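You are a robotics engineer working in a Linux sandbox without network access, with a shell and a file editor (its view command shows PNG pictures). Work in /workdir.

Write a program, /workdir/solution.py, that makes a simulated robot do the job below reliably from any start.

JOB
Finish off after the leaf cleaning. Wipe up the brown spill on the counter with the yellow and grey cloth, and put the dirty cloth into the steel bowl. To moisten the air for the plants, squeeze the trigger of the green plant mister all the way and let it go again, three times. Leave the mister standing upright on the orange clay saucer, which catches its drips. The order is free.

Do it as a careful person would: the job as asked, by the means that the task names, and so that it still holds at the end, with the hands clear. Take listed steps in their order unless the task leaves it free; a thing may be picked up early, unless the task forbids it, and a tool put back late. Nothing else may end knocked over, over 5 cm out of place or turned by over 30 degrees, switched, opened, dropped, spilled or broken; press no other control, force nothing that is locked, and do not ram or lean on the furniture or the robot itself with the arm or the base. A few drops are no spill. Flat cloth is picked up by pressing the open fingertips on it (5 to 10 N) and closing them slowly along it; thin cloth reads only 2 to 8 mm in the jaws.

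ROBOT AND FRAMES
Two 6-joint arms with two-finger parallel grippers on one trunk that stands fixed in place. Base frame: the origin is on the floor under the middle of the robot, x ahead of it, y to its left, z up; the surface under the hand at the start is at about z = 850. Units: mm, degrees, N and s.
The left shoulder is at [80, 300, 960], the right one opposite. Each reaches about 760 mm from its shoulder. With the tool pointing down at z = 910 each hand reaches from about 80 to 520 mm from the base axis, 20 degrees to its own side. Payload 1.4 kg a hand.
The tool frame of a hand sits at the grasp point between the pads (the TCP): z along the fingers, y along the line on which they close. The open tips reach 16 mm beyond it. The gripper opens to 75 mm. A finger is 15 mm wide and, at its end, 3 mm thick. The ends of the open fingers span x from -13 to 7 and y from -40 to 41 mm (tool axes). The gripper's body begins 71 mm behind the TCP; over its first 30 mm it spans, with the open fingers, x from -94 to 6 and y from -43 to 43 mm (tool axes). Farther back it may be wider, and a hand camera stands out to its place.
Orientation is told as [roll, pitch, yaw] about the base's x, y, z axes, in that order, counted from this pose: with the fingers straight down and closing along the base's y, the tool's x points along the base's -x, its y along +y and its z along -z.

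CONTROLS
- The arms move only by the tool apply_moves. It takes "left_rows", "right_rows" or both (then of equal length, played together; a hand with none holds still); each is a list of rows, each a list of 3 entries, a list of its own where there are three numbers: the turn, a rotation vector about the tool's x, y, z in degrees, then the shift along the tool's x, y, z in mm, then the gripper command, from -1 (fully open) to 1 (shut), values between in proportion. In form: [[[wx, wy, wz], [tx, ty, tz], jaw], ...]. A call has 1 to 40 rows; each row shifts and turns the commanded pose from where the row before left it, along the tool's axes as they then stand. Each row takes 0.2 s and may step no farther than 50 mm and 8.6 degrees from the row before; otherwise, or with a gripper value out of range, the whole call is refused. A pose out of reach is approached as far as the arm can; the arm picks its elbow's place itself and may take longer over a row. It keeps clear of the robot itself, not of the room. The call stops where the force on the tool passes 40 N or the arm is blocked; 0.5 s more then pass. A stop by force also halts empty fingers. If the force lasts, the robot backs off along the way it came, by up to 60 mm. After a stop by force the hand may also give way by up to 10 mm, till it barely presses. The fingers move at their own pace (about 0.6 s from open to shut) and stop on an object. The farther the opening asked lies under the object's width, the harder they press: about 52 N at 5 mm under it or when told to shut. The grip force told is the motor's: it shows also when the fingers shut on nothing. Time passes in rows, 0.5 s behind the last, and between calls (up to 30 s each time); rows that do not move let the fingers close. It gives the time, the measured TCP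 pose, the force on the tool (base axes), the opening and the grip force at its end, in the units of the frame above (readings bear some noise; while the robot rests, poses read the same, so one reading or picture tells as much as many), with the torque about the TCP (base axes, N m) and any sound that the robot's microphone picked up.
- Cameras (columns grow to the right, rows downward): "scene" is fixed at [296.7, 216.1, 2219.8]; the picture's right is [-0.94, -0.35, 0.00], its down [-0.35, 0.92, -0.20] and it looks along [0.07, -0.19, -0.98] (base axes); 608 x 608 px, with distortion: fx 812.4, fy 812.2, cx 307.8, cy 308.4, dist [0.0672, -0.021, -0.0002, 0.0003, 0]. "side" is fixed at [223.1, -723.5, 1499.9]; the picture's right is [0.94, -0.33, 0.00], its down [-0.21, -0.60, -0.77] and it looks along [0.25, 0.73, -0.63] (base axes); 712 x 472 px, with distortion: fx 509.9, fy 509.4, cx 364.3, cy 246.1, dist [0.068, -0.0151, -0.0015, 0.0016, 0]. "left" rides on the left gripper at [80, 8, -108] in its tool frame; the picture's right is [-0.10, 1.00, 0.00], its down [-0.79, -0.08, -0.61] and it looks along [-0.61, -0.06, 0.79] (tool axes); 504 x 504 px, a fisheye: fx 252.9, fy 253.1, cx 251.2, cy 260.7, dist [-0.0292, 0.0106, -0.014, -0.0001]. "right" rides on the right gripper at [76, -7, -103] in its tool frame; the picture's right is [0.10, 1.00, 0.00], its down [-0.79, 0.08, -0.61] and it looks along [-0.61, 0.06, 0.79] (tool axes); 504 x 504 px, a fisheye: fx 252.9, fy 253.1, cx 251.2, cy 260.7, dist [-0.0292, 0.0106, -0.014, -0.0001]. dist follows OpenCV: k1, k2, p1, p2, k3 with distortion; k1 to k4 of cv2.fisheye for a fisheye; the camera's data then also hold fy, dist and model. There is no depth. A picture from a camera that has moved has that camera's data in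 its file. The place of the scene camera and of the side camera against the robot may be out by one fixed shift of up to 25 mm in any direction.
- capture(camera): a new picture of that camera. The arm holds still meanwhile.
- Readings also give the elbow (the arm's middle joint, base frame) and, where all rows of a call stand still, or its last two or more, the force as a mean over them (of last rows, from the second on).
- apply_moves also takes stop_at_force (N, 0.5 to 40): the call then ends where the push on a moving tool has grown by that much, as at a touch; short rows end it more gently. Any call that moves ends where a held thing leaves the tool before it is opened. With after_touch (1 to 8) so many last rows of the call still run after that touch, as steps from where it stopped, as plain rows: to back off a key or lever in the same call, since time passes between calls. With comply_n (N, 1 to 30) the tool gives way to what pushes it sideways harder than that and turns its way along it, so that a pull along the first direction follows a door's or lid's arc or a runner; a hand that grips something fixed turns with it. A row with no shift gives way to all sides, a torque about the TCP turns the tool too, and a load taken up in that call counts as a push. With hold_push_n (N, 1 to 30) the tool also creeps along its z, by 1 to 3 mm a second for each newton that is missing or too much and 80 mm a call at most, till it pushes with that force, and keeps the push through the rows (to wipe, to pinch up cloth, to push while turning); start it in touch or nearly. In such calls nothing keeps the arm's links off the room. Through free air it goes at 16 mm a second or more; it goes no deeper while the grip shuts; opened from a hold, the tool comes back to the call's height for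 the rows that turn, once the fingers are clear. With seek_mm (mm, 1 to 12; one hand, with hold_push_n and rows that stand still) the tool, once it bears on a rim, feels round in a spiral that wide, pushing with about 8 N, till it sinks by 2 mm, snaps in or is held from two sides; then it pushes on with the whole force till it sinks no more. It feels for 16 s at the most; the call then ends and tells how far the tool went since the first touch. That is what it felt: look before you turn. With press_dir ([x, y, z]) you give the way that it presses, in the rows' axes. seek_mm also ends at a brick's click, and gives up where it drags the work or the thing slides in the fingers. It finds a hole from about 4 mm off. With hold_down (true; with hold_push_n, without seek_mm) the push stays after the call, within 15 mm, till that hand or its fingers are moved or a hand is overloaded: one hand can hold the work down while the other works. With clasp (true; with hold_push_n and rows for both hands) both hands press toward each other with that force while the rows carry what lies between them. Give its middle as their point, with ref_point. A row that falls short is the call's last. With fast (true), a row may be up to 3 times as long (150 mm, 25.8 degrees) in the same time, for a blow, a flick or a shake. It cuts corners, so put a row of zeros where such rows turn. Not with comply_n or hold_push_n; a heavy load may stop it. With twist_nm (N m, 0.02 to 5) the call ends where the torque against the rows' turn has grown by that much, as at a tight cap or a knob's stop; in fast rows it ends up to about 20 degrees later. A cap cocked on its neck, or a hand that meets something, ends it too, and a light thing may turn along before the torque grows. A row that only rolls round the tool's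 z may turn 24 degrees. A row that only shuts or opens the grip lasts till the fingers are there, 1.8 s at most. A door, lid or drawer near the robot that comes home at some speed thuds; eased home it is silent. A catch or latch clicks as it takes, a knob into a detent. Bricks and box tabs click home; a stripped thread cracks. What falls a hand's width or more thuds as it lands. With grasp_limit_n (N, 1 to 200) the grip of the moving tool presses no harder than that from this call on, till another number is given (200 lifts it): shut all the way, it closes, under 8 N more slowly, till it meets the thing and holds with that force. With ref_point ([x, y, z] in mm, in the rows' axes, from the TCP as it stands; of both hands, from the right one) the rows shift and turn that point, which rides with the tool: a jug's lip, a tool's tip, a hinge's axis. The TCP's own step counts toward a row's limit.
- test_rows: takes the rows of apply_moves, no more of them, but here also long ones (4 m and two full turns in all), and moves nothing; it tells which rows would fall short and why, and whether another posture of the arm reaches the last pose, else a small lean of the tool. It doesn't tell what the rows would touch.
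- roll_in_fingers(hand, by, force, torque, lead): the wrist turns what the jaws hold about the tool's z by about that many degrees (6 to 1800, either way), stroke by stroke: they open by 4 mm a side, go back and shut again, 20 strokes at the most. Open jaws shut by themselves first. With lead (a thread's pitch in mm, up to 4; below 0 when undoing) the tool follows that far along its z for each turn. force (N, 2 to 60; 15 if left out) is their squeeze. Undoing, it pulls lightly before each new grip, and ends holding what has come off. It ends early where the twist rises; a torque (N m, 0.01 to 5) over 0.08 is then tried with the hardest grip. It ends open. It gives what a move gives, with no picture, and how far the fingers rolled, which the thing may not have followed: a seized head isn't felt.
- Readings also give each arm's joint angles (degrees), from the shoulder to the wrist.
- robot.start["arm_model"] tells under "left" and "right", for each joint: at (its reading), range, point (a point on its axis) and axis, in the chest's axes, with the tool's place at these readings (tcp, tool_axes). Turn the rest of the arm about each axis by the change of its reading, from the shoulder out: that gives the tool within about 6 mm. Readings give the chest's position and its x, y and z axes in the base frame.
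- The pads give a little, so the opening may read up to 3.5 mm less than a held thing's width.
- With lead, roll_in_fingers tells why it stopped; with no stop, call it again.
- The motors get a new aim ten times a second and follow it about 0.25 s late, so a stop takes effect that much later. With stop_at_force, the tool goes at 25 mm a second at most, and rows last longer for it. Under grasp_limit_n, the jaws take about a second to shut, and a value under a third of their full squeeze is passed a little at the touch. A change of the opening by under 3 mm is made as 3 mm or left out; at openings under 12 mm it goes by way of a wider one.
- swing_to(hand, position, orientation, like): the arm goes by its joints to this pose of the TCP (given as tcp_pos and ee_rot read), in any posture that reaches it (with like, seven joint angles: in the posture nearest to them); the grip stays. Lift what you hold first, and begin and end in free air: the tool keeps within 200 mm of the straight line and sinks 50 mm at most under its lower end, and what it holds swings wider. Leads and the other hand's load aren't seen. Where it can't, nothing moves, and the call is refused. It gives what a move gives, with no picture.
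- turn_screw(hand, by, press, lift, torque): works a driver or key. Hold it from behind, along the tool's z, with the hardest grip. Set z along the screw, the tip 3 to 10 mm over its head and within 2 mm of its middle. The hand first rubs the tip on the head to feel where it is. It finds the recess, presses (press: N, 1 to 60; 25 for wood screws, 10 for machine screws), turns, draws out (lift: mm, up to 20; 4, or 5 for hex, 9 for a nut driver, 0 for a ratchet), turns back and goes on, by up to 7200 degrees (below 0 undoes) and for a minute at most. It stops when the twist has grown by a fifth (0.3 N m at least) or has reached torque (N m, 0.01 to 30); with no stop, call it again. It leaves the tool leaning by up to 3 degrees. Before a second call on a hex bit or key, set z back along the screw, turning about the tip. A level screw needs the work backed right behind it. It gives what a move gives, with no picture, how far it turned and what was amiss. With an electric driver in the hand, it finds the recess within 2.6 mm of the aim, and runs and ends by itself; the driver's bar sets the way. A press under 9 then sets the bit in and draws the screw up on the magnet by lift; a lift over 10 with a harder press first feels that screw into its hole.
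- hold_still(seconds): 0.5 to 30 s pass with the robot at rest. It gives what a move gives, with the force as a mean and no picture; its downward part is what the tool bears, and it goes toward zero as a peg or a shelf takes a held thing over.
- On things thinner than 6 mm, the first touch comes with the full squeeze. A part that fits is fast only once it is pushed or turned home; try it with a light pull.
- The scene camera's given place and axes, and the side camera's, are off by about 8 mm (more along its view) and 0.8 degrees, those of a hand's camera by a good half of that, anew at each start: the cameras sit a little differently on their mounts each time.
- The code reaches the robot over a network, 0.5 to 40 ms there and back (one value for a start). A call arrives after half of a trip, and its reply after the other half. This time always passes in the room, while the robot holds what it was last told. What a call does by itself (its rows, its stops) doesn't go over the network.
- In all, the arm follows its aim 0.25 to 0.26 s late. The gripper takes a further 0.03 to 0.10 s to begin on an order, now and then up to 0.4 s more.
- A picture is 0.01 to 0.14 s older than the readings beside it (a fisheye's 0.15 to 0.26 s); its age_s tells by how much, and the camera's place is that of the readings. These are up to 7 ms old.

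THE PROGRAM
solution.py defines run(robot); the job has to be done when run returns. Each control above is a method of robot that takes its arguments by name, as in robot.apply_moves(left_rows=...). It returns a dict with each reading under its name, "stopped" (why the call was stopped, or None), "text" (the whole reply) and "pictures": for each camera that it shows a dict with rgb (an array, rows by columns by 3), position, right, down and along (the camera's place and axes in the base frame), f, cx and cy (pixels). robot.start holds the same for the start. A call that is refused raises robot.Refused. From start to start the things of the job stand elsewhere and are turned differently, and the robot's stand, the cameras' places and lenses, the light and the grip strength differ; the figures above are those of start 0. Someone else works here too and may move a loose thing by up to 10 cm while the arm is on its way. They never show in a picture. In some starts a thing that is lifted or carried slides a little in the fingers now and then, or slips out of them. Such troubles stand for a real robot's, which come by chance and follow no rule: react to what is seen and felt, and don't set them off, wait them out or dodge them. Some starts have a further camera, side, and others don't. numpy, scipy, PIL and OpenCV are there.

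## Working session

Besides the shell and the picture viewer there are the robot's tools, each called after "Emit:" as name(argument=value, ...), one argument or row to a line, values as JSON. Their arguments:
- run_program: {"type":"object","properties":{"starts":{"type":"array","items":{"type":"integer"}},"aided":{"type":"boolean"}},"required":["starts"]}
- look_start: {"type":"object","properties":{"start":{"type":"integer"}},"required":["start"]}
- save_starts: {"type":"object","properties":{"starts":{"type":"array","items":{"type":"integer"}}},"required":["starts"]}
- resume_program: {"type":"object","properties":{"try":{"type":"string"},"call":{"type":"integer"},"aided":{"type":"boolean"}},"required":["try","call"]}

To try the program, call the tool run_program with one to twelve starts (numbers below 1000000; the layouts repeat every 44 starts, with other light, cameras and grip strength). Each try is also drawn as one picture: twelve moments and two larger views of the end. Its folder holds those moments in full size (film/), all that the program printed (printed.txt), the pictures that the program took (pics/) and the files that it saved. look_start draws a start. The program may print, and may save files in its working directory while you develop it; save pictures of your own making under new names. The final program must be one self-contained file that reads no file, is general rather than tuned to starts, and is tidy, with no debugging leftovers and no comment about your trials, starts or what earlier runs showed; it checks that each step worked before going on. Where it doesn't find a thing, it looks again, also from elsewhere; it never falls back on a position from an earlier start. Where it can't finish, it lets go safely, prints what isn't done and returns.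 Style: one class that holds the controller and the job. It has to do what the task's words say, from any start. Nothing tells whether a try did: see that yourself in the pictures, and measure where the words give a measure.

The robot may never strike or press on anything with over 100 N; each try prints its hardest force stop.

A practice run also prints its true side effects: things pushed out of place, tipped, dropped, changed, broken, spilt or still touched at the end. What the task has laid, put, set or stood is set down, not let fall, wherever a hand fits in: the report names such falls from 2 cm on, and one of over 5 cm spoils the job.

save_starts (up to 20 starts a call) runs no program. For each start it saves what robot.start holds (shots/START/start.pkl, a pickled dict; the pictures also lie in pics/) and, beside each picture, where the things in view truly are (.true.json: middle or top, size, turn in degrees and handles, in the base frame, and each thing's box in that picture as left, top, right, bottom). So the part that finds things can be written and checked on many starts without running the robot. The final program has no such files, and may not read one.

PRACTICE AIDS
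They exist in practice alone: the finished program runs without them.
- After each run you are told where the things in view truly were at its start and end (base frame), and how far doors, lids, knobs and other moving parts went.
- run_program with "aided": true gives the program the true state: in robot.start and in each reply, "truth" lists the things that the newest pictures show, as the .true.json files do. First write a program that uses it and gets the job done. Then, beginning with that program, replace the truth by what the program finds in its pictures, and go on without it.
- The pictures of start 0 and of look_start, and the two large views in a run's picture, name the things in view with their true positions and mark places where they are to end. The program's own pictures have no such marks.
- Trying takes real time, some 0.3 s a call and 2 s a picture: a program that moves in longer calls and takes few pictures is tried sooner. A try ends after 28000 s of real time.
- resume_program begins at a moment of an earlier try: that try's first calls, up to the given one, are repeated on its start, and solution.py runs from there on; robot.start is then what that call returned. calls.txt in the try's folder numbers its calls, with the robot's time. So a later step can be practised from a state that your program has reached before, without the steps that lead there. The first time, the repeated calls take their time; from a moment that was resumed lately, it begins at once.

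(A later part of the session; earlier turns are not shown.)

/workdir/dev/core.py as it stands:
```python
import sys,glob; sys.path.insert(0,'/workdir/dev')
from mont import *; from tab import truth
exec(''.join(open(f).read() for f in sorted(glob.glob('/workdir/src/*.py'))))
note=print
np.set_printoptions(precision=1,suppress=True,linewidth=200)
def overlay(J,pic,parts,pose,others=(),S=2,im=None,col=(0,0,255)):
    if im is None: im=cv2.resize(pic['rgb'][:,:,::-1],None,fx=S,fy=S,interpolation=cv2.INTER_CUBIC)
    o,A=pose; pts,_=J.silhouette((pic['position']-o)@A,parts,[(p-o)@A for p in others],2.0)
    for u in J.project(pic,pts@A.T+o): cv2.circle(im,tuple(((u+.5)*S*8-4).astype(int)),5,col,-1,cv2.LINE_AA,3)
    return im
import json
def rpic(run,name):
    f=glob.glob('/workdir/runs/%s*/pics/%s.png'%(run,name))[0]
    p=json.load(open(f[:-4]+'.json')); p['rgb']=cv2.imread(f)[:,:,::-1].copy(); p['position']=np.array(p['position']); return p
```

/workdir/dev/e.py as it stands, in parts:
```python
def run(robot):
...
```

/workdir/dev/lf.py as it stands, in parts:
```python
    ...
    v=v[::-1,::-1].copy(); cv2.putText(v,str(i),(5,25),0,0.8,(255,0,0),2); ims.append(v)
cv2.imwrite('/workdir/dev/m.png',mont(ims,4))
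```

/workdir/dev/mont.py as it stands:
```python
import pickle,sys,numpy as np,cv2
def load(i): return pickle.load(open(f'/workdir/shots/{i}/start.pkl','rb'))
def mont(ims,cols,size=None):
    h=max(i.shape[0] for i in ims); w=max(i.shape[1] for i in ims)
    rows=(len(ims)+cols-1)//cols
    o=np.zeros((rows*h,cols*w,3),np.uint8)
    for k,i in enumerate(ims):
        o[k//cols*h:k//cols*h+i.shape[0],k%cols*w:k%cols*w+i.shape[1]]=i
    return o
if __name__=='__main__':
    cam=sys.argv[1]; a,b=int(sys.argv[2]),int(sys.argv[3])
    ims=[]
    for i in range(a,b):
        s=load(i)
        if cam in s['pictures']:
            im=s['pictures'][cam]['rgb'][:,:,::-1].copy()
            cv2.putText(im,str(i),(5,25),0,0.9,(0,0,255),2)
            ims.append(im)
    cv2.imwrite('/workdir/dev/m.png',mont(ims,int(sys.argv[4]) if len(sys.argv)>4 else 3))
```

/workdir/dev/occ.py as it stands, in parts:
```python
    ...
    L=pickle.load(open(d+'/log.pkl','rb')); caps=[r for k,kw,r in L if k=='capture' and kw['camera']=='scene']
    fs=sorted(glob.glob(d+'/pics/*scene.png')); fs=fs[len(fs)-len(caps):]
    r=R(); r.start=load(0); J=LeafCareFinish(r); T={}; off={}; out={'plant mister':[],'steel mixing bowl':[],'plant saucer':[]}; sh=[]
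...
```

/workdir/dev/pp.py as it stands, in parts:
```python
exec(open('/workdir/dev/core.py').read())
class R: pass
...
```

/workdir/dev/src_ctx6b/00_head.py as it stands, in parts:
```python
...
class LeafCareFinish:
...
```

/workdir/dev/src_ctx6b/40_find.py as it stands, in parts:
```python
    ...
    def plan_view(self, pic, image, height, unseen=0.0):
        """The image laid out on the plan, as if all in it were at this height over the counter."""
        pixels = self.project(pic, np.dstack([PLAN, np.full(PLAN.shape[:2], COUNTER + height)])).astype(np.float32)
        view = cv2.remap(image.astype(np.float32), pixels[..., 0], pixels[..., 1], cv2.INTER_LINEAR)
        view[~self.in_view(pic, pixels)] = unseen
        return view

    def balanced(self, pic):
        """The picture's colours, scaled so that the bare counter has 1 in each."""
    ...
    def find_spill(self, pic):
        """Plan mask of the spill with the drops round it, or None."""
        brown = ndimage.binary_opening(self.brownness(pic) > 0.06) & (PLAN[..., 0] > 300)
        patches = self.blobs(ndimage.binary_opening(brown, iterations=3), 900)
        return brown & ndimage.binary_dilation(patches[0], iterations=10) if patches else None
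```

```bash
cd /workdir && cat > dev/sp.py <<'E'
exec(open('/workdir/dev/core.py').read())
import os
class R: pass
ims=[]
for d in sorted(sum([glob.glob('/workdir/runs/%s*'%a) for a in sys.argv[1:]],[])):
    fs=sorted(glob.glob(d+'/pics/*scene.png')); run=os.path.basename(d)
    r=R(); r.start=load(0); J=LeafCareFinish(r)
    a,b=[rpic(run,os.path.basename(f)[:-4]) for f in (fs[0],fs[-1])]
    sp=J.find_spill(a); c=np.argwhere(sp).mean(0).astype(int); sl=np.s_[c[0]-36:c[0]+36,c[1]-36:c[1]+36]
    t=[np.clip((J.plan_view(p,J.balanced(p),0)[sl]-1)*500+150,0,255).astype(np.uint8)[::-1,::-1,::-1] for p in (a,b)]
    v=cv2.resize(np.hstack(t),None,fx=2,fy=2); cv2.putText(v,run[9:],(3,15),0,0.5,(0,0,255),1); ims.append(v)
cv2.imwrite('/workdir/dev/m.png',mont(ims,4))
E
python dev/sp.py 022 023
```

```text
(no output)
```

View /workdir/dev/m.png

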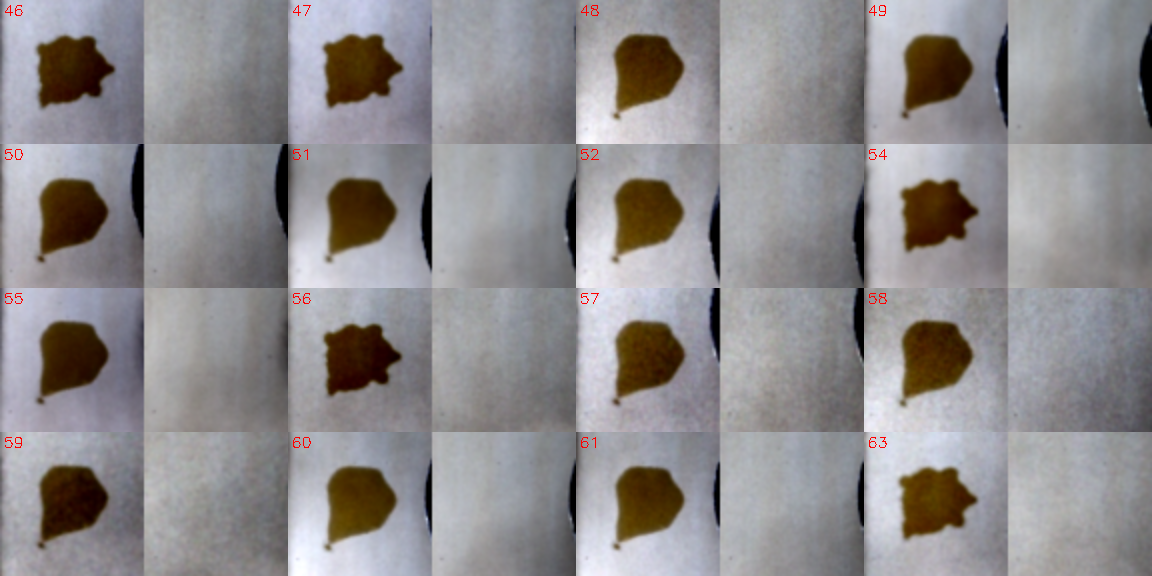

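Emit:
run_program(
  starts=[152,165,167,168,170,173,174,166],
  aided=true,
)

```text
start 152: the program ran to its end; ended at 205 s after 150 calls; force stops 0; side effects: none; picture: runs/024_start152/film.png
truly, at the start (base frame, mm): microfibre cloth middle [457.0, 140.0, 856.0], its own corners [[582.0, 62.0, 853.0], [598.0, 129.0, 858.0], [346.0, 79.0, 859.0], [323.0, 67.0, 854.0]], 57% lying open; steel mixing bowl middle [521.0, -265.0, 912.0], turned 88.0 degrees; trigger of the mister middle [660.0, 29.0, 1030.0], turned to -0.0 degrees (shut 0.0, open 20.0); plant mister middle [660.0, -10.0, 931.0], turned -90.0 degrees; plant saucer middle [772.0, -268.0, 864.0], turned 163.0 degrees; mid-height leaf at the front of the middle plant middle [543.0, 401.0, 1011.0], turned to 0.0 degrees (shut 0.0, open 55.0); wilted leaf middle [608.0, 370.0, 975.0], turned -90.0 degrees; largest low leaf at the front of the middle plant middle [560.0, 436.0, 988.0], turned to 0.0 degrees (shut 0.0, open 55.0); second largest low leaf at the front of the middle middle [578.0, 463.0, 982.0], turned to -0.0 degrees (shut 0.0, open 55.0); mid-height leaf at the front right of the middle p middle [624.0, 360.0, 1004.0], turned to 0.3 degrees (shut 0.0, open 55.0); stalk of the mid-height leaf at the front of the m middle [595.0, 429.0, 1003.0], turned to 0.1 degrees (shut 0.0, open -45.0); stalk of the largest low leaf at the front of the  middle [602.0, 438.0, 979.0], turned to 0.0 degrees (shut 0.0, open -45.0); low leaf at the front right of the left plant middle [380.0, 559.0, 952.0], turned to 0.5 degrees (shut 0.0, open 55.0); smallest low leaf at the front of the middle plant middle [621.0, 420.0, 984.0], turned to 0.0 degrees (shut 0.0, open 55.0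); stalk of the second largest low leaf at the front  middle [611.0, 451.0, 977.0], turned to -0.0 degrees (shut 0.0, open -45.0); stalk of the mid-height leaf at the front right of middle [635.0, 401.0, 989.0], turned to 0.0 degrees (shut 0.0, open -45.0)
truly, at the end (base frame, mm): microfibre cloth middle [516.0, -268.0, 886.0], its own corners [[467.0, -274.0, 857.0], [522.0, -302.0, 858.0], [451.0, -221.0, 897.0], [459.0, -257.0, 865.0]], 17% lying open; steel mixing bowl middle [521.0, -265.0, 912.0], turned 88.0 degrees; trigger of the mister middle [741.0, -237.0, 1038.0], turned to -0.0 degrees (shut 0.0, open 20.0); plant mister middle [768.0, -266.0, 939.0], turned -48.0 degrees; plant saucer middle [772.0, -268.0, 864.0], turned 164.0 degrees; dark leaf of the left plant middle [501.0, 513.0, 1040.0], turned to 0.8 degrees (shut 0.0, open 55.0); low leaf at the front right of the left plant middle [380.0, 559.0, 952.0], turned to 0.5 degrees (shut 0.0, open 55.0); mid-height leaf at the front of the middle plant middle [543.0, 401.0, 1011.0], turned to 0.0 degrees (shut 0.0, open 55.0); mid-height leaf at the front right of the left pla middle [439.0, 581.0, 1027.0], turned to 0.0 degrees (shut 0.0, open 55.0); largest low leaf at the front of the middle plant middle [560.0, 436.0, 988.0], turned to 0.0 degrees (shut 0.0, open 55.0); smaller high leaf at the front of the left plant middle [386.0, 633.0, 1077.0], turned to 0.1 degrees (shut 0.0, open 55.0); high leaf at the front of the middle plant middle [569.0, 471.0, 1029.0], turned to 0.1 degrees (shut 0.0, open 55.0); wilted leaf middle [608.0, 370.0, 975.0], turned -90.0 degrees; stalk of the low leaf at the front right of the le middle [472.0, 614.0, 985.0], turned to 0.2 degrees (shut 0.0, open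 -45.0); larger high leaf at the front of the left plant middle [472.0, 638.0, 1076.0], turned to 0.3 degrees (shut 0.0, open 55.0); stalk of the dark leaf of the left plant middle [534.0, 589.0, 1023.0], turned to 0.2 degrees (shut 0.0, open -45.0)
truly, parts that move: trigger of the mister turns from 0 (shut) to 20 (open) degrees: -0 at the start, -0 to 20 on the way, -0 at the end; mid-height leaf at the front of the middle plant turns from 0 (shut) to 55 (open) degrees: 0 at the start, 0 to 0 on the way, 0 at the end; largest low leaf at the front of the middle plant turns from 0 (shut) to 55 (open) degrees: 0 at the start, 0 to 0 on the way, 0 at the end; second largest low leaf at the front of the middle turns from 0 (shut) to 55 (open) degrees: -0 at the start, -0 to -0 on the way, -0 at the end; mid-height leaf at the front right of the middle p turns from 0 (shut) to 55 (open) degrees: 0.3 at the start, 0.3 to 0.3 on the way, 0.3 at the end; stalk of the mid-height leaf at the front of the m turns from 0 (shut) to -45 (open) degrees: 0.1 at the start, 0.1 to 0.1 on the way, 0.1 at the end; stalk of the largest low leaf at the front of the  turns from 0 (shut) to -45 (open) degrees: 0 at the start, 0 to 0 on the way, 0 at the end; low leaf at the front right of the left plant turns from 0 (shut) to 55 (open) degrees: 0.5 at the start, 0.5 to 0.5 on the way, 0.5 at the end
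calls 150 t 204.9 cpu 14 clicks 3 stops [] reach [] heard []

start 165: the program ran to its end; ended at 194 s after 150 calls; force stops 0; side effects: none; picture: runs/024_start165/film.png
truly, at the start (base frame, mm): microfibre cloth middle [457.0, 190.0, 856.0], its own corners [[582.0, 112.0, 853.0], [598.0, 179.0, 858.0], [346.0, 129.0, 859.0], [323.0, 117.0, 854.0]], 57% lying open; steel mixing bowl middle [538.0, -197.0, 912.0], turned 95.0 degrees; trigger of the mister middle [660.0, 79.0, 1030.0], turned to -0.0 degrees (shut 0.0, open 20.0); plant mister middle [660.0, 40.0, 931.0], turned -90.0 degrees; plant saucer middle [817.0, -205.0, 864.0], turned 114.0 degrees; mid-height leaf at the front of the middle plant middle [543.0, 451.0, 1011.0], turned to 0.0 degrees (shut 0.0, open 55.0); wilted leaf middle [608.0, 420.0, 975.0], turned -90.0 degrees; largest low leaf at the front of the middle plant middle [560.0, 486.0, 988.0], turned to 0.0 degrees (shut 0.0, open 55.0); mid-height leaf at the front right of the middle p middle [624.0, 410.0, 1004.0], turned to 0.3 degrees (shut 0.0, open 55.0); long leaf of the back plant middle [630.0, 280.0, 1054.0], turned to 0.4 degrees (shut 0.0, open 55.0); stalk of the mid-height leaf at the front of the m middle [595.0, 479.0, 1003.0], turned to 0.1 degrees (shut 0.0, open -45.0); stalk of the largest low leaf at the front of the  middle [602.0, 488.0, 979.0], turned to 0.0 degrees (shut 0.0, open -45.0); second largest low leaf at the front of the middle middle [578.0, 513.0, 982.0], turned to -0.0 degrees (shut 0.0, open 55.0); smallest low leaf at the front of the middle plant middle [621.0, 470.0, 984.0], turned to 0.0 degrees (shut 0.0, open 55.0); stalk of the mid-height leaf at the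 front right of middle [635.0, 451.0, 989.0], turned to 0.0 degrees (shut 0.0, open -45.0); stalk of the smallest low leaf at the front of the middle [631.0, 478.0, 973.0], turned to -0.0 degrees (shut 0.0, open 45.0)
truly, at the end (base frame, mm): microfibre cloth middle [557.0, -196.0, 886.0], its own corners [[527.0, -189.0, 857.0], [566.0, -232.0, 857.0], [505.0, -146.0, 870.0], [513.0, -152.0, 858.0]], 17% lying open; steel mixing bowl middle [538.0, -197.0, 912.0], turned 95.0 degrees; trigger of the mister middle [801.0, -166.0, 1038.0], turned to -0.0 degrees (shut 0.0, open 20.0); plant mister middle [819.0, -201.0, 939.0], turned -62.0 degrees; plant saucer middle [817.0, -205.0, 864.0], turned 115.0 degrees; mid-height leaf at the front of the middle plant middle [543.0, 451.0, 1011.0], turned to 0.0 degrees (shut 0.0, open 55.0); dark leaf of the left plant middle [501.0, 563.0, 1040.0], turned to 0.8 degrees (shut 0.0, open 55.0); low leaf at the front right of the left plant middle [380.0, 609.0, 952.0], turned to 0.5 degrees (shut 0.0, open 55.0); largest low leaf at the front of the middle plant middle [560.0, 486.0, 988.0], turned to 0.0 degrees (shut 0.0, open 55.0); high leaf at the front of the middle plant middle [569.0, 521.0, 1029.0], turned to 0.1 degrees (shut 0.0, open 55.0); wilted leaf middle [608.0, 420.0, 975.0], turned -90.0 degrees; stalk of the mid-height leaf at the front of the m middle [595.0, 479.0, 1003.0], turned to 0.1 degrees (shut 0.0, open -45.0); second largest low leaf at the front of the middle middle [578.0, 513.0, 982.0], turned to -0.0 degrees (shut 0.0, open 55.0); mid-height leaf at the front right of the middle p middle [624.0, 410.0, 1004.0], turned to 0.3 degrees (shut 0.0, open 55.0); long leaf of the back plant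 middle [630.0, 280.0, 1054.0], turned to 0.4 degrees (shut 0.0, open 55.0); stalk of the largest low leaf at the front of the  middle [602.0, 488.0, 979.0], turned to 0.0 degrees (shut 0.0, open -45.0)
truly, parts that move: trigger of the mister turns from 0 (shut) to 20 (open) degrees: -0 at the start, -0 to 20 on the way, -0 at the end; mid-height leaf at the front of the middle plant turns from 0 (shut) to 55 (open) degrees: 0 at the start, 0 to 0 on the way, 0 at the end; largest low leaf at the front of the middle plant turns from 0 (shut) to 55 (open) degrees: 0 at the start, 0 to 0 on the way, 0 at the end; mid-height leaf at the front right of the middle p turns from 0 (shut) to 55 (open) degrees: 0.3 at the start, 0.3 to 0.3 on the way, 0.3 at the end; long leaf of the back plant turns from 0 (shut) to 55 (open) degrees: 0.4 at the start, 0.4 to 0.4 on the way, 0.4 at the end; stalk of the mid-height leaf at the front of the m turns from 0 (shut) to -45 (open) degrees: 0.1 at the start, 0.1 to 0.1 on the way, 0.1 at the end; stalk of the largest low leaf at the front of the  turns from 0 (shut) to -45 (open) degrees: 0 at the start, 0 to 0 on the way, 0 at the end; second largest low leaf at the front of the middle turns from 0 (shut) to 55 (open) degrees: -0 at the start, -0 to -0 on the way, -0 at the end
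calls 150 t 193.3 cpu 15 clicks 3 stops [] reach [] heard []

start 167: the program ran to its end; ended at 260 s after 202 calls; force stops 0; side effects: none; picture: runs/024_start167/film.png
truly, at the start (base frame, mm): microfibre cloth middle [507.0, 240.0, 856.0], its own corners [[632.0, 162.0, 853.0], [648.0, 229.0, 858.0], [396.0, 179.0, 859.0], [373.0, 167.0, 854.0]], 57% lying open; steel mixing bowl middle [511.0, -161.0, 912.0], turned -179.0 degrees; trigger of the mister middle [710.0, 129.0, 1030.0], turned to -0.0 degrees (shut 0.0, open 20.0); plant mister middle [710.0, 90.0, 931.0], turned -90.0 degrees; plant saucer middle [783.0, -198.0, 864.0], turned 22.0 degrees; mid-height leaf at the front of the middle plant middle [593.0, 501.0, 1011.0], turned to 0.0 degrees (shut 0.0, open 55.0); wilted leaf middle [658.0, 470.0, 975.0], turned -90.0 degrees; long leaf of the back plant middle [680.0, 330.0, 1054.0], turned to 0.4 degrees (shut 0.0, open 55.0); largest low leaf at the front of the middle plant middle [610.0, 536.0, 988.0], turned to 0.0 degrees (shut 0.0, open 55.0); mid-height leaf at the front right of the middle p middle [674.0, 460.0, 1004.0], turned to 0.3 degrees (shut 0.0, open 55.0); stalk of the mid-height leaf at the front of the m middle [645.0, 529.0, 1003.0], turned to 0.1 degrees (shut 0.0, open -45.0); stalk of the largest low leaf at the front of the  middle [652.0, 538.0, 979.0], turned to 0.0 degrees (shut 0.0, open -45.0); second largest low leaf at the front of the middle middle [628.0, 563.0, 982.0], turned to -0.0 degrees (shut 0.0, open 55.0); smallest low leaf at the front of the middle plant middle [671.0, 520.0, 984.0], turned to 0.0 degrees (shut 0.0, open 55.0); stalk of the mid-height leaf at the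 front right of middle [685.0, 501.0, 989.0], turned to 0.0 degrees (shut 0.0, open -45.0); low leaf at the front right of the left plant middle [430.0, 659.0, 952.0], turned to 0.5 degrees (shut 0.0, open 55.0)
truly, at the end (base frame, mm): microfibre cloth middle [484.0, -166.0, 887.0], its own corners [[466.0, -205.0, 868.0], [488.0, -221.0, 881.0], [433.0, -138.0, 893.0], [445.0, -143.0, 871.0]], 18% lying open; steel mixing bowl middle [511.0, -161.0, 912.0], turned -179.0 degrees; trigger of the mister middle [762.0, -167.0, 1038.0], turned to -0.0 degrees (shut 0.0, open 20.0); plant mister middle [778.0, -203.0, 939.0], turned -67.0 degrees; plant saucer middle [783.0, -198.0, 864.0], turned 22.0 degrees; mid-height leaf at the front of the middle plant middle [593.0, 501.0, 1011.0], turned to 0.0 degrees (shut 0.0, open 55.0); low leaf at the front right of the left plant middle [430.0, 659.0, 952.0], turned to 0.5 degrees (shut 0.0, open 55.0); dark leaf of the left plant middle [551.0, 613.0, 1040.0], turned to 0.8 degrees (shut 0.0, open 55.0); wilted leaf middle [658.0, 470.0, 975.0], turned -90.0 degrees; mid-height leaf at the front right of the left pla middle [489.0, 681.0, 1027.0], turned to 0.0 degrees (shut 0.0, open 55.0); long leaf of the back plant middle [680.0, 330.0, 1054.0], turned to 0.4 degrees (shut 0.0, open 55.0); high leaf at the front of the middle plant middle [619.0, 571.0, 1029.0], turned to 0.1 degrees (shut 0.0, open 55.0); stalk of the mid-height leaf at the front of the m middle [645.0, 529.0, 1003.0], turned to 0.1 degrees (shut 0.0, open -45.0); mid-height leaf at the front right of the middle p middle [674.0, 460.0, 1004.0], turned to 0.3 degrees (shut 0.0, open 55.0); smaller high leaf at the front of the left plant middle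 [436.0, 733.0, 1077.0], turned to 0.1 degrees (shut 0.0, open 55.0); high leaf at the front right of the middle plant middle [685.0, 505.0, 1031.0], turned to 0.0 degrees (shut 0.0, open 55.0)
truly, parts that move: trigger of the mister turns from 0 (shut) to 20 (open) degrees: -0 at the start, -0 to 20 on the way, -0 at the end; mid-height leaf at the front of the middle plant turns from 0 (shut) to 55 (open) degrees: 0 at the start, 0 to 0 on the way, 0 at the end; long leaf of the back plant turns from 0 (shut) to 55 (open) degrees: 0.4 at the start, 0.4 to 0.4 on the way, 0.4 at the end; largest low leaf at the front of the middle plant turns from 0 (shut) to 55 (open) degrees: 0 at the start, 0 to 0 on the way, 0 at the end; mid-height leaf at the front right of the middle p turns from 0 (shut) to 55 (open) degrees: 0.3 at the start, 0.3 to 0.3 on the way, 0.3 at the end; stalk of the mid-height leaf at the front of the m turns from 0 (shut) to -45 (open) degrees: 0.1 at the start, 0.1 to 0.1 on the way, 0.1 at the end; stalk of the largest low leaf at the front of the  turns from 0 (shut) to -45 (open) degrees: 0 at the start, 0 to 0 on the way, 0 at the end; second largest low leaf at the front of the middle turns from 0 (shut) to 55 (open) degrees: -0 at the start, -0 to -0 on the way, -0 at the end
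calls 202 t 259.3 cpu 24 clicks 3 stops [(187, 'stopped in row 10 (right hand)')] reach [] heard []

start 168: the program ran to its end; ended at 202 s after 156 calls; force stops 0; side effects: none; picture: runs/024_start168/film.png
truly, at the start (base frame, mm): microfibre cloth middle [457.0, 240.0, 856.0], its own corners [[582.0, 162.0, 853.0], [598.0, 229.0, 858.0], [346.0, 179.0, 859.0], [323.0, 167.0, 854.0]], 57% lying open; steel mixing bowl middle [509.0, -156.0, 912.0], turned 5.0 degrees; trigger of the mister middle [660.0, 129.0, 1030.0], turned to -0.0 degrees (shut 0.0, open 20.0); plant mister middle [660.0, 90.0, 931.0], turned -90.0 degrees; plant saucer middle [793.0, -109.0, 864.0], turned -9.0 degrees; wilted leaf middle [608.0, 470.0, 975.0], turned -90.0 degrees; mid-height leaf at the front of the middle plant middle [543.0, 501.0, 1011.0], turned to 0.0 degrees (shut 0.0, open 55.0); long leaf of the back plant middle [630.0, 330.0, 1054.0], turned to 0.4 degrees (shut 0.0, open 55.0); mid-height leaf at the front right of the middle p middle [624.0, 460.0, 1004.0], turned to 0.3 degrees (shut 0.0, open 55.0); largest low leaf at the front of the middle plant middle [560.0, 536.0, 988.0], turned to 0.0 degrees (shut 0.0, open 55.0); stalk of the mid-height leaf at the front of the m middle [595.0, 529.0, 1003.0], turned to 0.1 degrees (shut 0.0, open -45.0); stalk of the largest low leaf at the front of the  middle [602.0, 538.0, 979.0], turned to 0.0 degrees (shut 0.0, open -45.0); stalk of the mid-height leaf at the front right of middle [635.0, 501.0, 989.0], turned to 0.0 degrees (shut 0.0, open -45.0); smallest low leaf at the front of the middle plant middle [621.0, 520.0, 984.0], turned to 0.0 degrees (shut 0.0, open 55.0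); low leaf at the front right of the back plant middle [720.0, 258.0, 923.0], turned to 0.0 degrees (shut 0.0, open 55.0); larger mid-height leaf at the front left of the ba middle [672.0, 420.0, 1028.0], turned to 0.1 degrees (shut 0.0, open 55.0)
truly, at the end (base frame, mm): microfibre cloth middle [522.0, -138.0, 887.0], its own corners [[492.0, -169.0, 856.0], [529.0, -172.0, 859.0], [477.0, -141.0, 862.0], [464.0, -155.0, 857.0]], 17% lying open; steel mixing bowl middle [509.0, -156.0, 912.0], turned 4.0 degrees; trigger of the mister middle [762.0, -82.0, 1038.0], turned to -0.0 degrees (shut 0.0, open 20.0); plant mister middle [785.0, -114.0, 939.0], turned -54.0 degrees; plant saucer middle [793.0, -109.0, 864.0], turned -9.0 degrees; mid-height leaf at the front of the middle plant middle [543.0, 501.0, 1011.0], turned to 0.0 degrees (shut 0.0, open 55.0); dark leaf of the left plant middle [501.0, 613.0, 1040.0], turned to 0.8 degrees (shut 0.0, open 55.0); wilted leaf middle [608.0, 470.0, 975.0], turned -90.0 degrees; long leaf of the back plant middle [630.0, 330.0, 1054.0], turned to 0.4 degrees (shut 0.0, open 55.0); low leaf at the front right of the left plant middle [380.0, 659.0, 952.0], turned to 0.5 degrees (shut 0.0, open 55.0); high leaf at the front of the middle plant middle [569.0, 571.0, 1029.0], turned to 0.1 degrees (shut 0.0, open 55.0); mid-height leaf at the front right of the middle p middle [624.0, 460.0, 1004.0], turned to 0.3 degrees (shut 0.0, open 55.0); stalk of the mid-height leaf at the front of the m middle [595.0, 529.0, 1003.0], turned to 0.1 degrees (shut 0.0, open -45.0); mid-height leaf at the front right of the left pla middle [439.0, 681.0, 1027.0], turned to 0.0 degrees (shut 0.0, open 55.0); high leaf at the front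 right of the middle plant middle [635.0, 505.0, 1031.0], turned to 0.0 degrees (shut 0.0, open 55.0); smallest low leaf at the front of the middle plant middle [621.0, 520.0, 984.0], turned to 0.0 degrees (shut 0.0, open 55.0)
truly, parts that move: trigger of the mister turns from 0 (shut) to 20 (open) degrees: -0 at the start, -0 to 20 on the way, -0 at the end; mid-height leaf at the front of the middle plant turns from 0 (shut) to 55 (open) degrees: 0 at the start, 0 to 0 on the way, 0 at the end; long leaf of the back plant turns from 0 (shut) to 55 (open) degrees: 0.4 at the start, 0.4 to 0.4 on the way, 0.4 at the end; mid-height leaf at the front right of the middle p turns from 0 (shut) to 55 (open) degrees: 0.3 at the start, 0.3 to 0.3 on the way, 0.3 at the end; largest low leaf at the front of the middle plant turns from 0 (shut) to 55 (open) degrees: 0 at the start, 0 to 0 on the way, 0 at the end; stalk of the mid-height leaf at the front of the m turns from 0 (shut) to -45 (open) degrees: 0.1 at the start, 0.1 to 0.1 on the way, 0.1 at the end; stalk of the largest low leaf at the front of the  turns from 0 (shut) to -45 (open) degrees: 0 at the start, 0 to 0 on the way, 0 at the end; stalk of the mid-height leaf at the front right of turns from 0 (shut) to -45 (open) degrees: 0 at the start, 0 to 0 on the way, 0 at the end
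calls 156 t 201.3 cpu 14 clicks 3 stops [] reach [] heard []

start 170: the program ran to its end; ended at 202 s after 151 calls; force stops 0; side effects: none; picture: runs/024_start170/film.png
truly, at the start (base frame, mm): microfibre cloth middle [457.0, 90.0, 856.0], its own corners [[582.0, 12.0, 853.0], [598.0, 79.0, 858.0], [346.0, 29.0, 859.0], [323.0, 17.0, 854.0]], 57% lying open; steel mixing bowl middle [546.0, -319.0, 912.0], turned 88.0 degrees; trigger of the mister middle [660.0, -21.0, 1030.0], turned to -0.0 degrees (shut 0.0, open 20.0); plant mister middle [660.0, -60.0, 931.0], turned -90.0 degrees; plant saucer middle [826.0, -244.0, 864.0], turned -62.0 degrees; mid-height leaf at the front of the middle plant middle [543.0, 351.0, 1011.0], turned to 0.0 degrees (shut 0.0, open 55.0); largest low leaf at the front of the middle plant middle [560.0, 386.0, 988.0], turned to 0.0 degrees (shut 0.0, open 55.0); wilted leaf middle [608.0, 320.0, 975.0], turned -90.0 degrees; low leaf at the front right of the left plant middle [380.0, 509.0, 952.0], turned to 0.5 degrees (shut 0.0, open 55.0); second largest low leaf at the front of the middle middle [578.0, 413.0, 982.0], turned to -0.0 degrees (shut 0.0, open 55.0); stalk of the largest low leaf at the front of the  middle [602.0, 388.0, 979.0], turned to 0.0 degrees (shut 0.0, open -45.0); stalk of the mid-height leaf at the front of the m middle [595.0, 379.0, 1003.0], turned to 0.1 degrees (shut 0.0, open -45.0); dark leaf of the left plant middle [501.0, 463.0, 1040.0], turned to 0.8 degrees (shut 0.0, open 55.0); smallest low leaf at the front of the middle plant middle [621.0, 370.0, 984.0], turned to 0.0 degrees (shut 0.0, open 55.0); stalk of the second largest low leaf at the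 front  middle [611.0, 401.0, 977.0], turned to -0.0 degrees (shut 0.0, open -45.0); mid-height leaf at the front right of the middle p middle [624.0, 310.0, 1004.0], turned to 0.3 degrees (shut 0.0, open 55.0)
truly, at the end (base frame, mm): microfibre cloth middle [527.0, -321.0, 886.0], its own corners [[476.0, -317.0, 874.0], [496.0, -330.0, 857.0], [504.0, -279.0, 872.0], [524.0, -269.0, 861.0]], 17% lying open; steel mixing bowl middle [546.0, -319.0, 912.0], turned 88.0 degrees; trigger of the mister middle [826.0, -209.0, 1038.0], turned to -0.0 degrees (shut 0.0, open 20.0); plant mister middle [815.0, -247.0, 939.0], turned -106.0 degrees; plant saucer middle [826.0, -244.0, 864.0], turned -62.0 degrees; low leaf at the front right of the left plant middle [380.0, 509.0, 952.0], turned to 0.5 degrees (shut 0.0, open 55.0); mid-height leaf at the front right of the left pla middle [439.0, 531.0, 1027.0], turned to 0.0 degrees (shut 0.0, open 55.0); dark leaf of the left plant middle [501.0, 463.0, 1040.0], turned to 0.8 degrees (shut 0.0, open 55.0); smaller high leaf at the front of the left plant middle [386.0, 583.0, 1077.0], turned to 0.1 degrees (shut 0.0, open 55.0); mid-height leaf at the front of the middle plant middle [543.0, 351.0, 1011.0], turned to 0.0 degrees (shut 0.0, open 55.0); largest low leaf at the front of the middle plant middle [560.0, 386.0, 988.0], turned to 0.0 degrees (shut 0.0, open 55.0); high leaf at the front of the middle plant middle [569.0, 421.0, 1029.0], turned to 0.1 degrees (shut 0.0, open 55.0); larger high leaf at the front of the left plant middle [472.0, 588.0, 1076.0], turned to 0.3 degrees (shut 0.0, open 55.0); stalk of the low leaf at the front right of the le middle [472.0, 564.0, 985.0], turned to 0.2 degrees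 (shut 0.0, open -45.0); stalk of the smaller high leaf at the front of the middle [476.0, 593.0, 1037.0], turned to 0.1 degrees (shut 0.0, open -45.0); stalk of the mid-height leaf at the front right of middle [501.0, 568.0, 1014.0], turned to 0.1 degrees (shut 0.0, open -45.0)
truly, parts that move: trigger of the mister turns from 0 (shut) to 20 (open) degrees: -0 at the start, -0 to 20 on the way, -0 at the end; mid-height leaf at the front of the middle plant turns from 0 (shut) to 55 (open) degrees: 0 at the start, 0 to 0 on the way, 0 at the end; largest low leaf at the front of the middle plant turns from 0 (shut) to 55 (open) degrees: 0 at the start, 0 to 0 on the way, 0 at the end; low leaf at the front right of the left plant turns from 0 (shut) to 55 (open) degrees: 0.5 at the start, 0.5 to 0.5 on the way, 0.5 at the end; second largest low leaf at the front of the middle turns from 0 (shut) to 55 (open) degrees: -0 at the start, -0 to -0 on the way, -0 at the end; stalk of the largest low leaf at the front of the  turns from 0 (shut) to -45 (open) degrees: 0 at the start, 0 to 0 on the way, 0 at the end; stalk of the mid-height leaf at the front of the m turns from 0 (shut) to -45 (open) degrees: 0.1 at the start, 0.1 to 0.1 on the way, 0.1 at the end; dark leaf of the left plant turns from 0 (shut) to 55 (open) degrees: 0.8 at the start, 0.8 to 0.8 on the way, 0.8 at the end
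calls 151 t 201.2 cpu 17 clicks 3 stops [] reach [] heard []

start 173: the program ran to its end; ended at 351 s after 269 calls; force stops 0; side effects: basin was pushed out of place; picture: runs/024_start173/film.png
truly, at the start (base frame, mm): microfibre cloth middle [507.0, 190.0, 856.0], its own corners [[632.0, 112.0, 853.0], [648.0, 179.0, 858.0], [396.0, 129.0, 859.0], [373.0, 117.0, 854.0]], 57% lying open; steel mixing bowl middle [526.0, -189.0, 912.0], turned -92.0 degrees; trigger of the mister middle [710.0, 79.0, 1030.0], turned to -0.0 degrees (shut 0.0, open 20.0); plant mister middle [710.0, 40.0, 931.0], turned -90.0 degrees; plant saucer middle [827.0, -181.0, 864.0], turned 72.0 degrees; mid-height leaf at the front of the middle plant middle [593.0, 451.0, 1011.0], turned to 0.0 degrees (shut 0.0, open 55.0); wilted leaf middle [658.0, 420.0, 975.0], turned -90.0 degrees; largest low leaf at the front of the middle plant middle [610.0, 486.0, 988.0], turned to 0.0 degrees (shut 0.0, open 55.0); low leaf at the front right of the left plant middle [430.0, 609.0, 952.0], turned to 0.5 degrees (shut 0.0, open 55.0); mid-height leaf at the front right of the middle p middle [674.0, 410.0, 1004.0], turned to 0.3 degrees (shut 0.0, open 55.0); stalk of the mid-height leaf at the front of the m middle [645.0, 479.0, 1003.0], turned to 0.1 degrees (shut 0.0, open -45.0); second largest low leaf at the front of the middle middle [628.0, 513.0, 982.0], turned to -0.0 degrees (shut 0.0, open 55.0); long leaf of the back plant middle [680.0, 280.0, 1054.0], turned to 0.4 degrees (shut 0.0, open 55.0); stalk of the largest low leaf at the front of the  middle [652.0, 488.0, 979.0], turned to 0.0 degrees (shut 0.0, open -45.0); smallest low leaf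 at the front of the middle plant middle [671.0, 470.0, 984.0], turned to 0.0 degrees (shut 0.0, open 55.0); stalk of the mid-height leaf at the front right of middle [685.0, 451.0, 989.0], turned to 0.0 degrees (shut 0.0, open -45.0)
truly, at the end (base frame, mm): microfibre cloth middle [450.0, -136.0, 882.0], its own corners [[404.0, -182.0, 865.0], [447.0, -196.0, 869.0], [386.0, -128.0, 891.0], [376.0, -152.0, 878.0]], 19% lying open; steel mixing bowl middle [449.0, -139.0, 912.0], turned -88.0 degrees; trigger of the mister middle [784.0, -160.0, 1038.0], turned to -0.0 degrees (shut 0.0, open 20.0); plant mister middle [804.0, -193.0, 939.0], turned -60.0 degrees; plant saucer middle [820.0, -183.0, 864.0], turned 72.0 degrees; low leaf at the front right of the left plant middle [430.0, 609.0, 952.0], turned to 0.5 degrees (shut 0.0, open 55.0); mid-height leaf at the front of the middle plant middle [593.0, 451.0, 1011.0], turned to 0.0 degrees (shut 0.0, open 55.0); dark leaf of the left plant middle [551.0, 563.0, 1040.0], turned to 0.8 degrees (shut 0.0, open 55.0); mid-height leaf at the front right of the left pla middle [489.0, 631.0, 1027.0], turned to 0.0 degrees (shut 0.0, open 55.0); smaller high leaf at the front of the left plant middle [436.0, 683.0, 1077.0], turned to 0.1 degrees (shut 0.0, open 55.0); high leaf at the front of the middle plant middle [619.0, 521.0, 1029.0], turned to 0.1 degrees (shut 0.0, open 55.0); wilted leaf middle [658.0, 420.0, 975.0], turned -90.0 degrees; stalk of the mid-height leaf at the front of the m middle [645.0, 479.0, 1003.0], turned to 0.1 degrees (shut 0.0, open -45.0); mid-height leaf at the front right of the middle p middle [674.0, 410.0, 1004.0], turned to 0.3 degrees (shut 0.0, open 55.0); stalk of the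 low leaf at the front right of the le middle [522.0, 664.0, 985.0], turned to 0.2 degrees (shut 0.0, open -45.0); stalk of the high leaf at the front of the middle  middle [659.0, 504.0, 1004.0], turned to 0.0 degrees (shut 0.0, open -45.0)
truly, parts that move: trigger of the mister turns from 0 (shut) to 20 (open) degrees: -0 at the start, -0 to 20 on the way, -0 at the end; mid-height leaf at the front of the middle plant turns from 0 (shut) to 55 (open) degrees: 0 at the start, 0 to 0 on the way, 0 at the end; largest low leaf at the front of the middle plant turns from 0 (shut) to 55 (open) degrees: 0 at the start, 0 to 0 on the way, 0 at the end; low leaf at the front right of the left plant turns from 0 (shut) to 55 (open) degrees: 0.5 at the start, 0.5 to 0.5 on the way, 0.5 at the end; mid-height leaf at the front right of the middle p turns from 0 (shut) to 55 (open) degrees: 0.3 at the start, 0.3 to 0.3 on the way, 0.3 at the end; stalk of the mid-height leaf at the front of the m turns from 0 (shut) to -45 (open) degrees: 0.1 at the start, 0.1 to 0.1 on the way, 0.1 at the end; second largest low leaf at the front of the middle turns from 0 (shut) to 55 (open) degrees: -0 at the start, -0 to -0 on the way, -0 at the end; long leaf of the back plant turns from 0 (shut) to 55 (open) degrees: 0.4 at the start, 0.4 to 0.4 on the way, 0.4 at the end
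calls 269 t 350.8 cpu 41 clicks 3 stops [(137, 'stopped in row 5 (right hand):')] reach [] heard []

start 174: the program ran to its end; ended at 255 s after 198 calls; force stops 0; side effects: none; picture: runs/024_start174/film.png
truly, at the start (base frame, mm): microfibre cloth middle [507.0, 240.0, 856.0], its own corners [[632.0, 162.0, 853.0], [648.0, 229.0, 858.0], [396.0, 179.0, 859.0], [373.0, 167.0, 854.0]], 57% lying open; steel mixing bowl middle [509.0, -160.0, 912.0], turned 166.0 degrees; trigger of the mister middle [710.0, 129.0, 1030.0], turned to -0.0 degrees (shut 0.0, open 20.0); plant mister middle [710.0, 90.0, 931.0], turned -90.0 degrees; plant saucer middle [794.0, -164.0, 864.0], turned 42.0 degrees; mid-height leaf at the front of the middle plant middle [593.0, 501.0, 1011.0], turned to 0.0 degrees (shut 0.0, open 55.0); wilted leaf middle [658.0, 470.0, 975.0], turned -90.0 degrees; long leaf of the back plant middle [680.0, 330.0, 1054.0], turned to 0.4 degrees (shut 0.0, open 55.0); largest low leaf at the front of the middle plant middle [610.0, 536.0, 988.0], turned to 0.0 degrees (shut 0.0, open 55.0); mid-height leaf at the front right of the middle p middle [674.0, 460.0, 1004.0], turned to 0.3 degrees (shut 0.0, open 55.0); stalk of the mid-height leaf at the front of the m middle [645.0, 529.0, 1003.0], turned to 0.1 degrees (shut 0.0, open -45.0); stalk of the largest low leaf at the front of the  middle [652.0, 538.0, 979.0], turned to 0.0 degrees (shut 0.0, open -45.0); second largest low leaf at the front of the middle middle [628.0, 563.0, 982.0], turned to -0.0 degrees (shut 0.0, open 55.0); smallest low leaf at the front of the middle plant middle [671.0, 520.0, 984.0], turned to 0.0 degrees (shut 0.0, open 55.0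); stalk of the mid-height leaf at the front right of middle [685.0, 501.0, 989.0], turned to 0.0 degrees (shut 0.0, open -45.0); low leaf at the front right of the left plant middle [430.0, 659.0, 952.0], turned to 0.5 degrees (shut 0.0, open 55.0)
truly, at the end (base frame, mm): microfibre cloth middle [528.0, -144.0, 887.0], its own corners [[483.0, -192.0, 857.0], [525.0, -207.0, 865.0], [453.0, -101.0, 891.0], [457.0, -99.0, 884.0]], 19% lying open; steel mixing bowl middle [509.0, -160.0, 912.0], turned 166.0 degrees; trigger of the mister middle [774.0, -120.0, 1038.0], turned to -0.0 degrees (shut 0.0, open 20.0); plant mister middle [795.0, -154.0, 939.0], turned -58.0 degrees; plant saucer middle [794.0, -164.0, 864.0], turned 42.0 degrees; mid-height leaf at the front of the middle plant middle [593.0, 501.0, 1011.0], turned to 0.0 degrees (shut 0.0, open 55.0); low leaf at the front right of the left plant middle [430.0, 659.0, 952.0], turned to 0.5 degrees (shut 0.0, open 55.0); dark leaf of the left plant middle [551.0, 613.0, 1040.0], turned to 0.8 degrees (shut 0.0, open 55.0); wilted leaf middle [658.0, 470.0, 975.0], turned -90.0 degrees; mid-height leaf at the front right of the left pla middle [489.0, 681.0, 1027.0], turned to 0.0 degrees (shut 0.0, open 55.0); long leaf of the back plant middle [680.0, 330.0, 1054.0], turned to 0.4 degrees (shut 0.0, open 55.0); high leaf at the front of the middle plant middle [619.0, 571.0, 1029.0], turned to 0.1 degrees (shut 0.0, open 55.0); stalk of the mid-height leaf at the front of the m middle [645.0, 529.0, 1003.0], turned to 0.1 degrees (shut 0.0, open -45.0); mid-height leaf at the front right of the middle p middle [674.0, 460.0, 1004.0], turned to 0.3 degrees (shut 0.0, open 55.0); smaller high leaf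 at the front of the left plant middle [436.0, 733.0, 1077.0], turned to 0.1 degrees (shut 0.0, open 55.0); stalk of the high leaf at the front of the middle  middle [659.0, 554.0, 1004.0], turned to 0.0 degrees (shut 0.0, open -45.0)
truly, parts that move: trigger of the mister turns from 0 (shut) to 20 (open) degrees: -0 at the start, -0 to 20 on the way, -0 at the end; mid-height leaf at the front of the middle plant turns from 0 (shut) to 55 (open) degrees: 0 at the start, 0 to 0 on the way, 0 at the end; long leaf of the back plant turns from 0 (shut) to 55 (open) degrees: 0.4 at the start, 0.4 to 0.4 on the way, 0.4 at the end; largest low leaf at the front of the middle plant turns from 0 (shut) to 55 (open) degrees: 0 at the start, 0 to 0 on the way, 0 at the end; mid-height leaf at the front right of the middle p turns from 0 (shut) to 55 (open) degrees: 0.3 at the start, 0.3 to 0.3 on the way, 0.3 at the end; stalk of the mid-height leaf at the front of the m turns from 0 (shut) to -45 (open) degrees: 0.1 at the start, 0.1 to 0.1 on the way, 0.1 at the end; stalk of the largest low leaf at the front of the  turns from 0 (shut) to -45 (open) degrees: 0 at the start, 0 to 0 on the way, 0 at the end; second largest low leaf at the front of the middle turns from 0 (shut) to 55 (open) degrees: -0 at the start, -0 to -0 on the way, -0 at the end
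calls 198 t 254.7 cpu 24 clicks 3 stops [] reach [] heard []

start 166: the program ran to its end; ended at 195 s after 147 calls; force stops 0; side effects: none; picture: runs/024_start166/film.png
truly, at the start (base frame, mm): microfibre cloth middle [457.0, 240.0, 856.0], its own corners [[582.0, 162.0, 853.0], [598.0, 229.0, 858.0], [346.0, 179.0, 859.0], [323.0, 167.0, 854.0]], 57% lying open; steel mixing bowl middle [501.0, -170.0, 912.0], turned 89.0 degrees; trigger of the mister middle [660.0, 129.0, 1030.0], turned to -0.0 degrees (shut 0.0, open 20.0); plant mister middle [660.0, 90.0, 931.0], turned -90.0 degrees; plant saucer middle [788.0, -55.0, 864.0], turned 169.0 degrees; wilted leaf middle [608.0, 470.0, 975.0], turned -90.0 degrees; mid-height leaf at the front of the middle plant middle [543.0, 501.0, 1011.0], turned to 0.0 degrees (shut 0.0, open 55.0); long leaf of the back plant middle [630.0, 330.0, 1054.0], turned to 0.4 degrees (shut 0.0, open 55.0); mid-height leaf at the front right of the middle p middle [624.0, 460.0, 1004.0], turned to 0.3 degrees (shut 0.0, open 55.0); largest low leaf at the front of the middle plant middle [560.0, 536.0, 988.0], turned to 0.0 degrees (shut 0.0, open 55.0); stalk of the mid-height leaf at the front of the m middle [595.0, 529.0, 1003.0], turned to 0.1 degrees (shut 0.0, open -45.0); front sheet of newspaper middle [665.0, -523.0, 791.0], its own corners [[590.0, -375.0, 775.0], [562.0, -653.0, 771.0], [743.0, -671.0, 798.0], [771.0, -393.0, 801.0]], 100% lying open; stalk of the largest low leaf at the front of the  middle [602.0, 538.0, 979.0], turned to 0.0 degrees (shut 0.0, open -45.0); stalk of the mid-height leaf at the front right of middle [635.0, 501.0, 989.0], turned to 0.0 degrees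 (shut 0.0, open -45.0); smallest low leaf at the front of the middle plant middle [621.0, 520.0, 984.0], turned to 0.0 degrees (shut 0.0, open 55.0); low leaf at the front right of the back plant middle [720.0, 258.0, 923.0], turned to 0.0 degrees (shut 0.0, open 55.0)
truly, at the end (base frame, mm): microfibre cloth middle [524.0, -170.0, 885.0], its own corners [[476.0, -181.0, 857.0], [511.0, -157.0, 858.0], [468.0, -158.0, 865.0], [471.0, -193.0, 868.0]], 20% lying open; steel mixing bowl middle [501.0, -170.0, 912.0], turned 89.0 degrees; trigger of the mister middle [798.0, -11.0, 1038.0], turned to -0.0 degrees (shut 0.0, open 20.0); plant mister middle [780.0, -46.0, 939.0], turned -117.0 degrees; plant saucer middle [788.0, -55.0, 864.0], turned 169.0 degrees; mid-height leaf at the front of the middle plant middle [543.0, 501.0, 1011.0], turned to 0.0 degrees (shut 0.0, open 55.0); dark leaf of the left plant middle [501.0, 613.0, 1040.0], turned to 0.8 degrees (shut 0.0, open 55.0); largest low leaf at the front of the middle plant middle [560.0, 536.0, 988.0], turned to 0.0 degrees (shut 0.0, open 55.0); wilted leaf middle [608.0, 470.0, 975.0], turned -90.0 degrees; long leaf of the back plant middle [630.0, 330.0, 1054.0], turned to 0.4 degrees (shut 0.0, open 55.0); low leaf at the front right of the left plant middle [380.0, 659.0, 952.0], turned to 0.5 degrees (shut 0.0, open 55.0); high leaf at the front of the middle plant middle [569.0, 571.0, 1029.0], turned to 0.1 degrees (shut 0.0, open 55.0); mid-height leaf at the front right of the middle p middle [624.0, 460.0, 1004.0], turned to 0.3 degrees (shut 0.0, open 55.0); stalk of the mid-height leaf at the front of the m middle [595.0, 529.0, 1003.0], turned to 0.1 degrees (shut 0.0, open -45.0);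 mid-height leaf at the front right of the left pla middle [439.0, 681.0, 1027.0], turned to 0.0 degrees (shut 0.0, open 55.0); second largest low leaf at the front of the middle middle [578.0, 563.0, 982.0], turned to -0.0 degrees (shut 0.0, open 55.0)
truly, parts that move: trigger of the mister turns from 0 (shut) to 20 (open) degrees: -0 at the start, -0 to 20 on the way, -0 at the end; mid-height leaf at the front of the middle plant turns from 0 (shut) to 55 (open) degrees: 0 at the start, 0 to 0 on the way, 0 at the end; long leaf of the back plant turns from 0 (shut) to 55 (open) degrees: 0.4 at the start, 0.4 to 0.4 on the way, 0.4 at the end; mid-height leaf at the front right of the middle p turns from 0 (shut) to 55 (open) degrees: 0.3 at the start, 0.3 to 0.3 on the way, 0.3 at the end; largest low leaf at the front of the middle plant turns from 0 (shut) to 55 (open) degrees: 0 at the start, 0 to 0 on the way, 0 at the end; stalk of the mid-height leaf at the front of the m turns from 0 (shut) to -45 (open) degrees: 0.1 at the start, 0.1 to 0.1 on the way, 0.1 at the end; stalk of the largest low leaf at the front of the  turns from 0 (shut) to -45 (open) degrees: 0 at the start, 0 to 0 on the way, 0 at the end; stalk of the mid-height leaf at the front right of turns from 0 (shut) to -45 (open) degrees: 0 at the start, 0 to 0 on the way, 0 at the end
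calls 147 t 194.4 cpu 14 clicks 3 stops [] reach [] heard []
```

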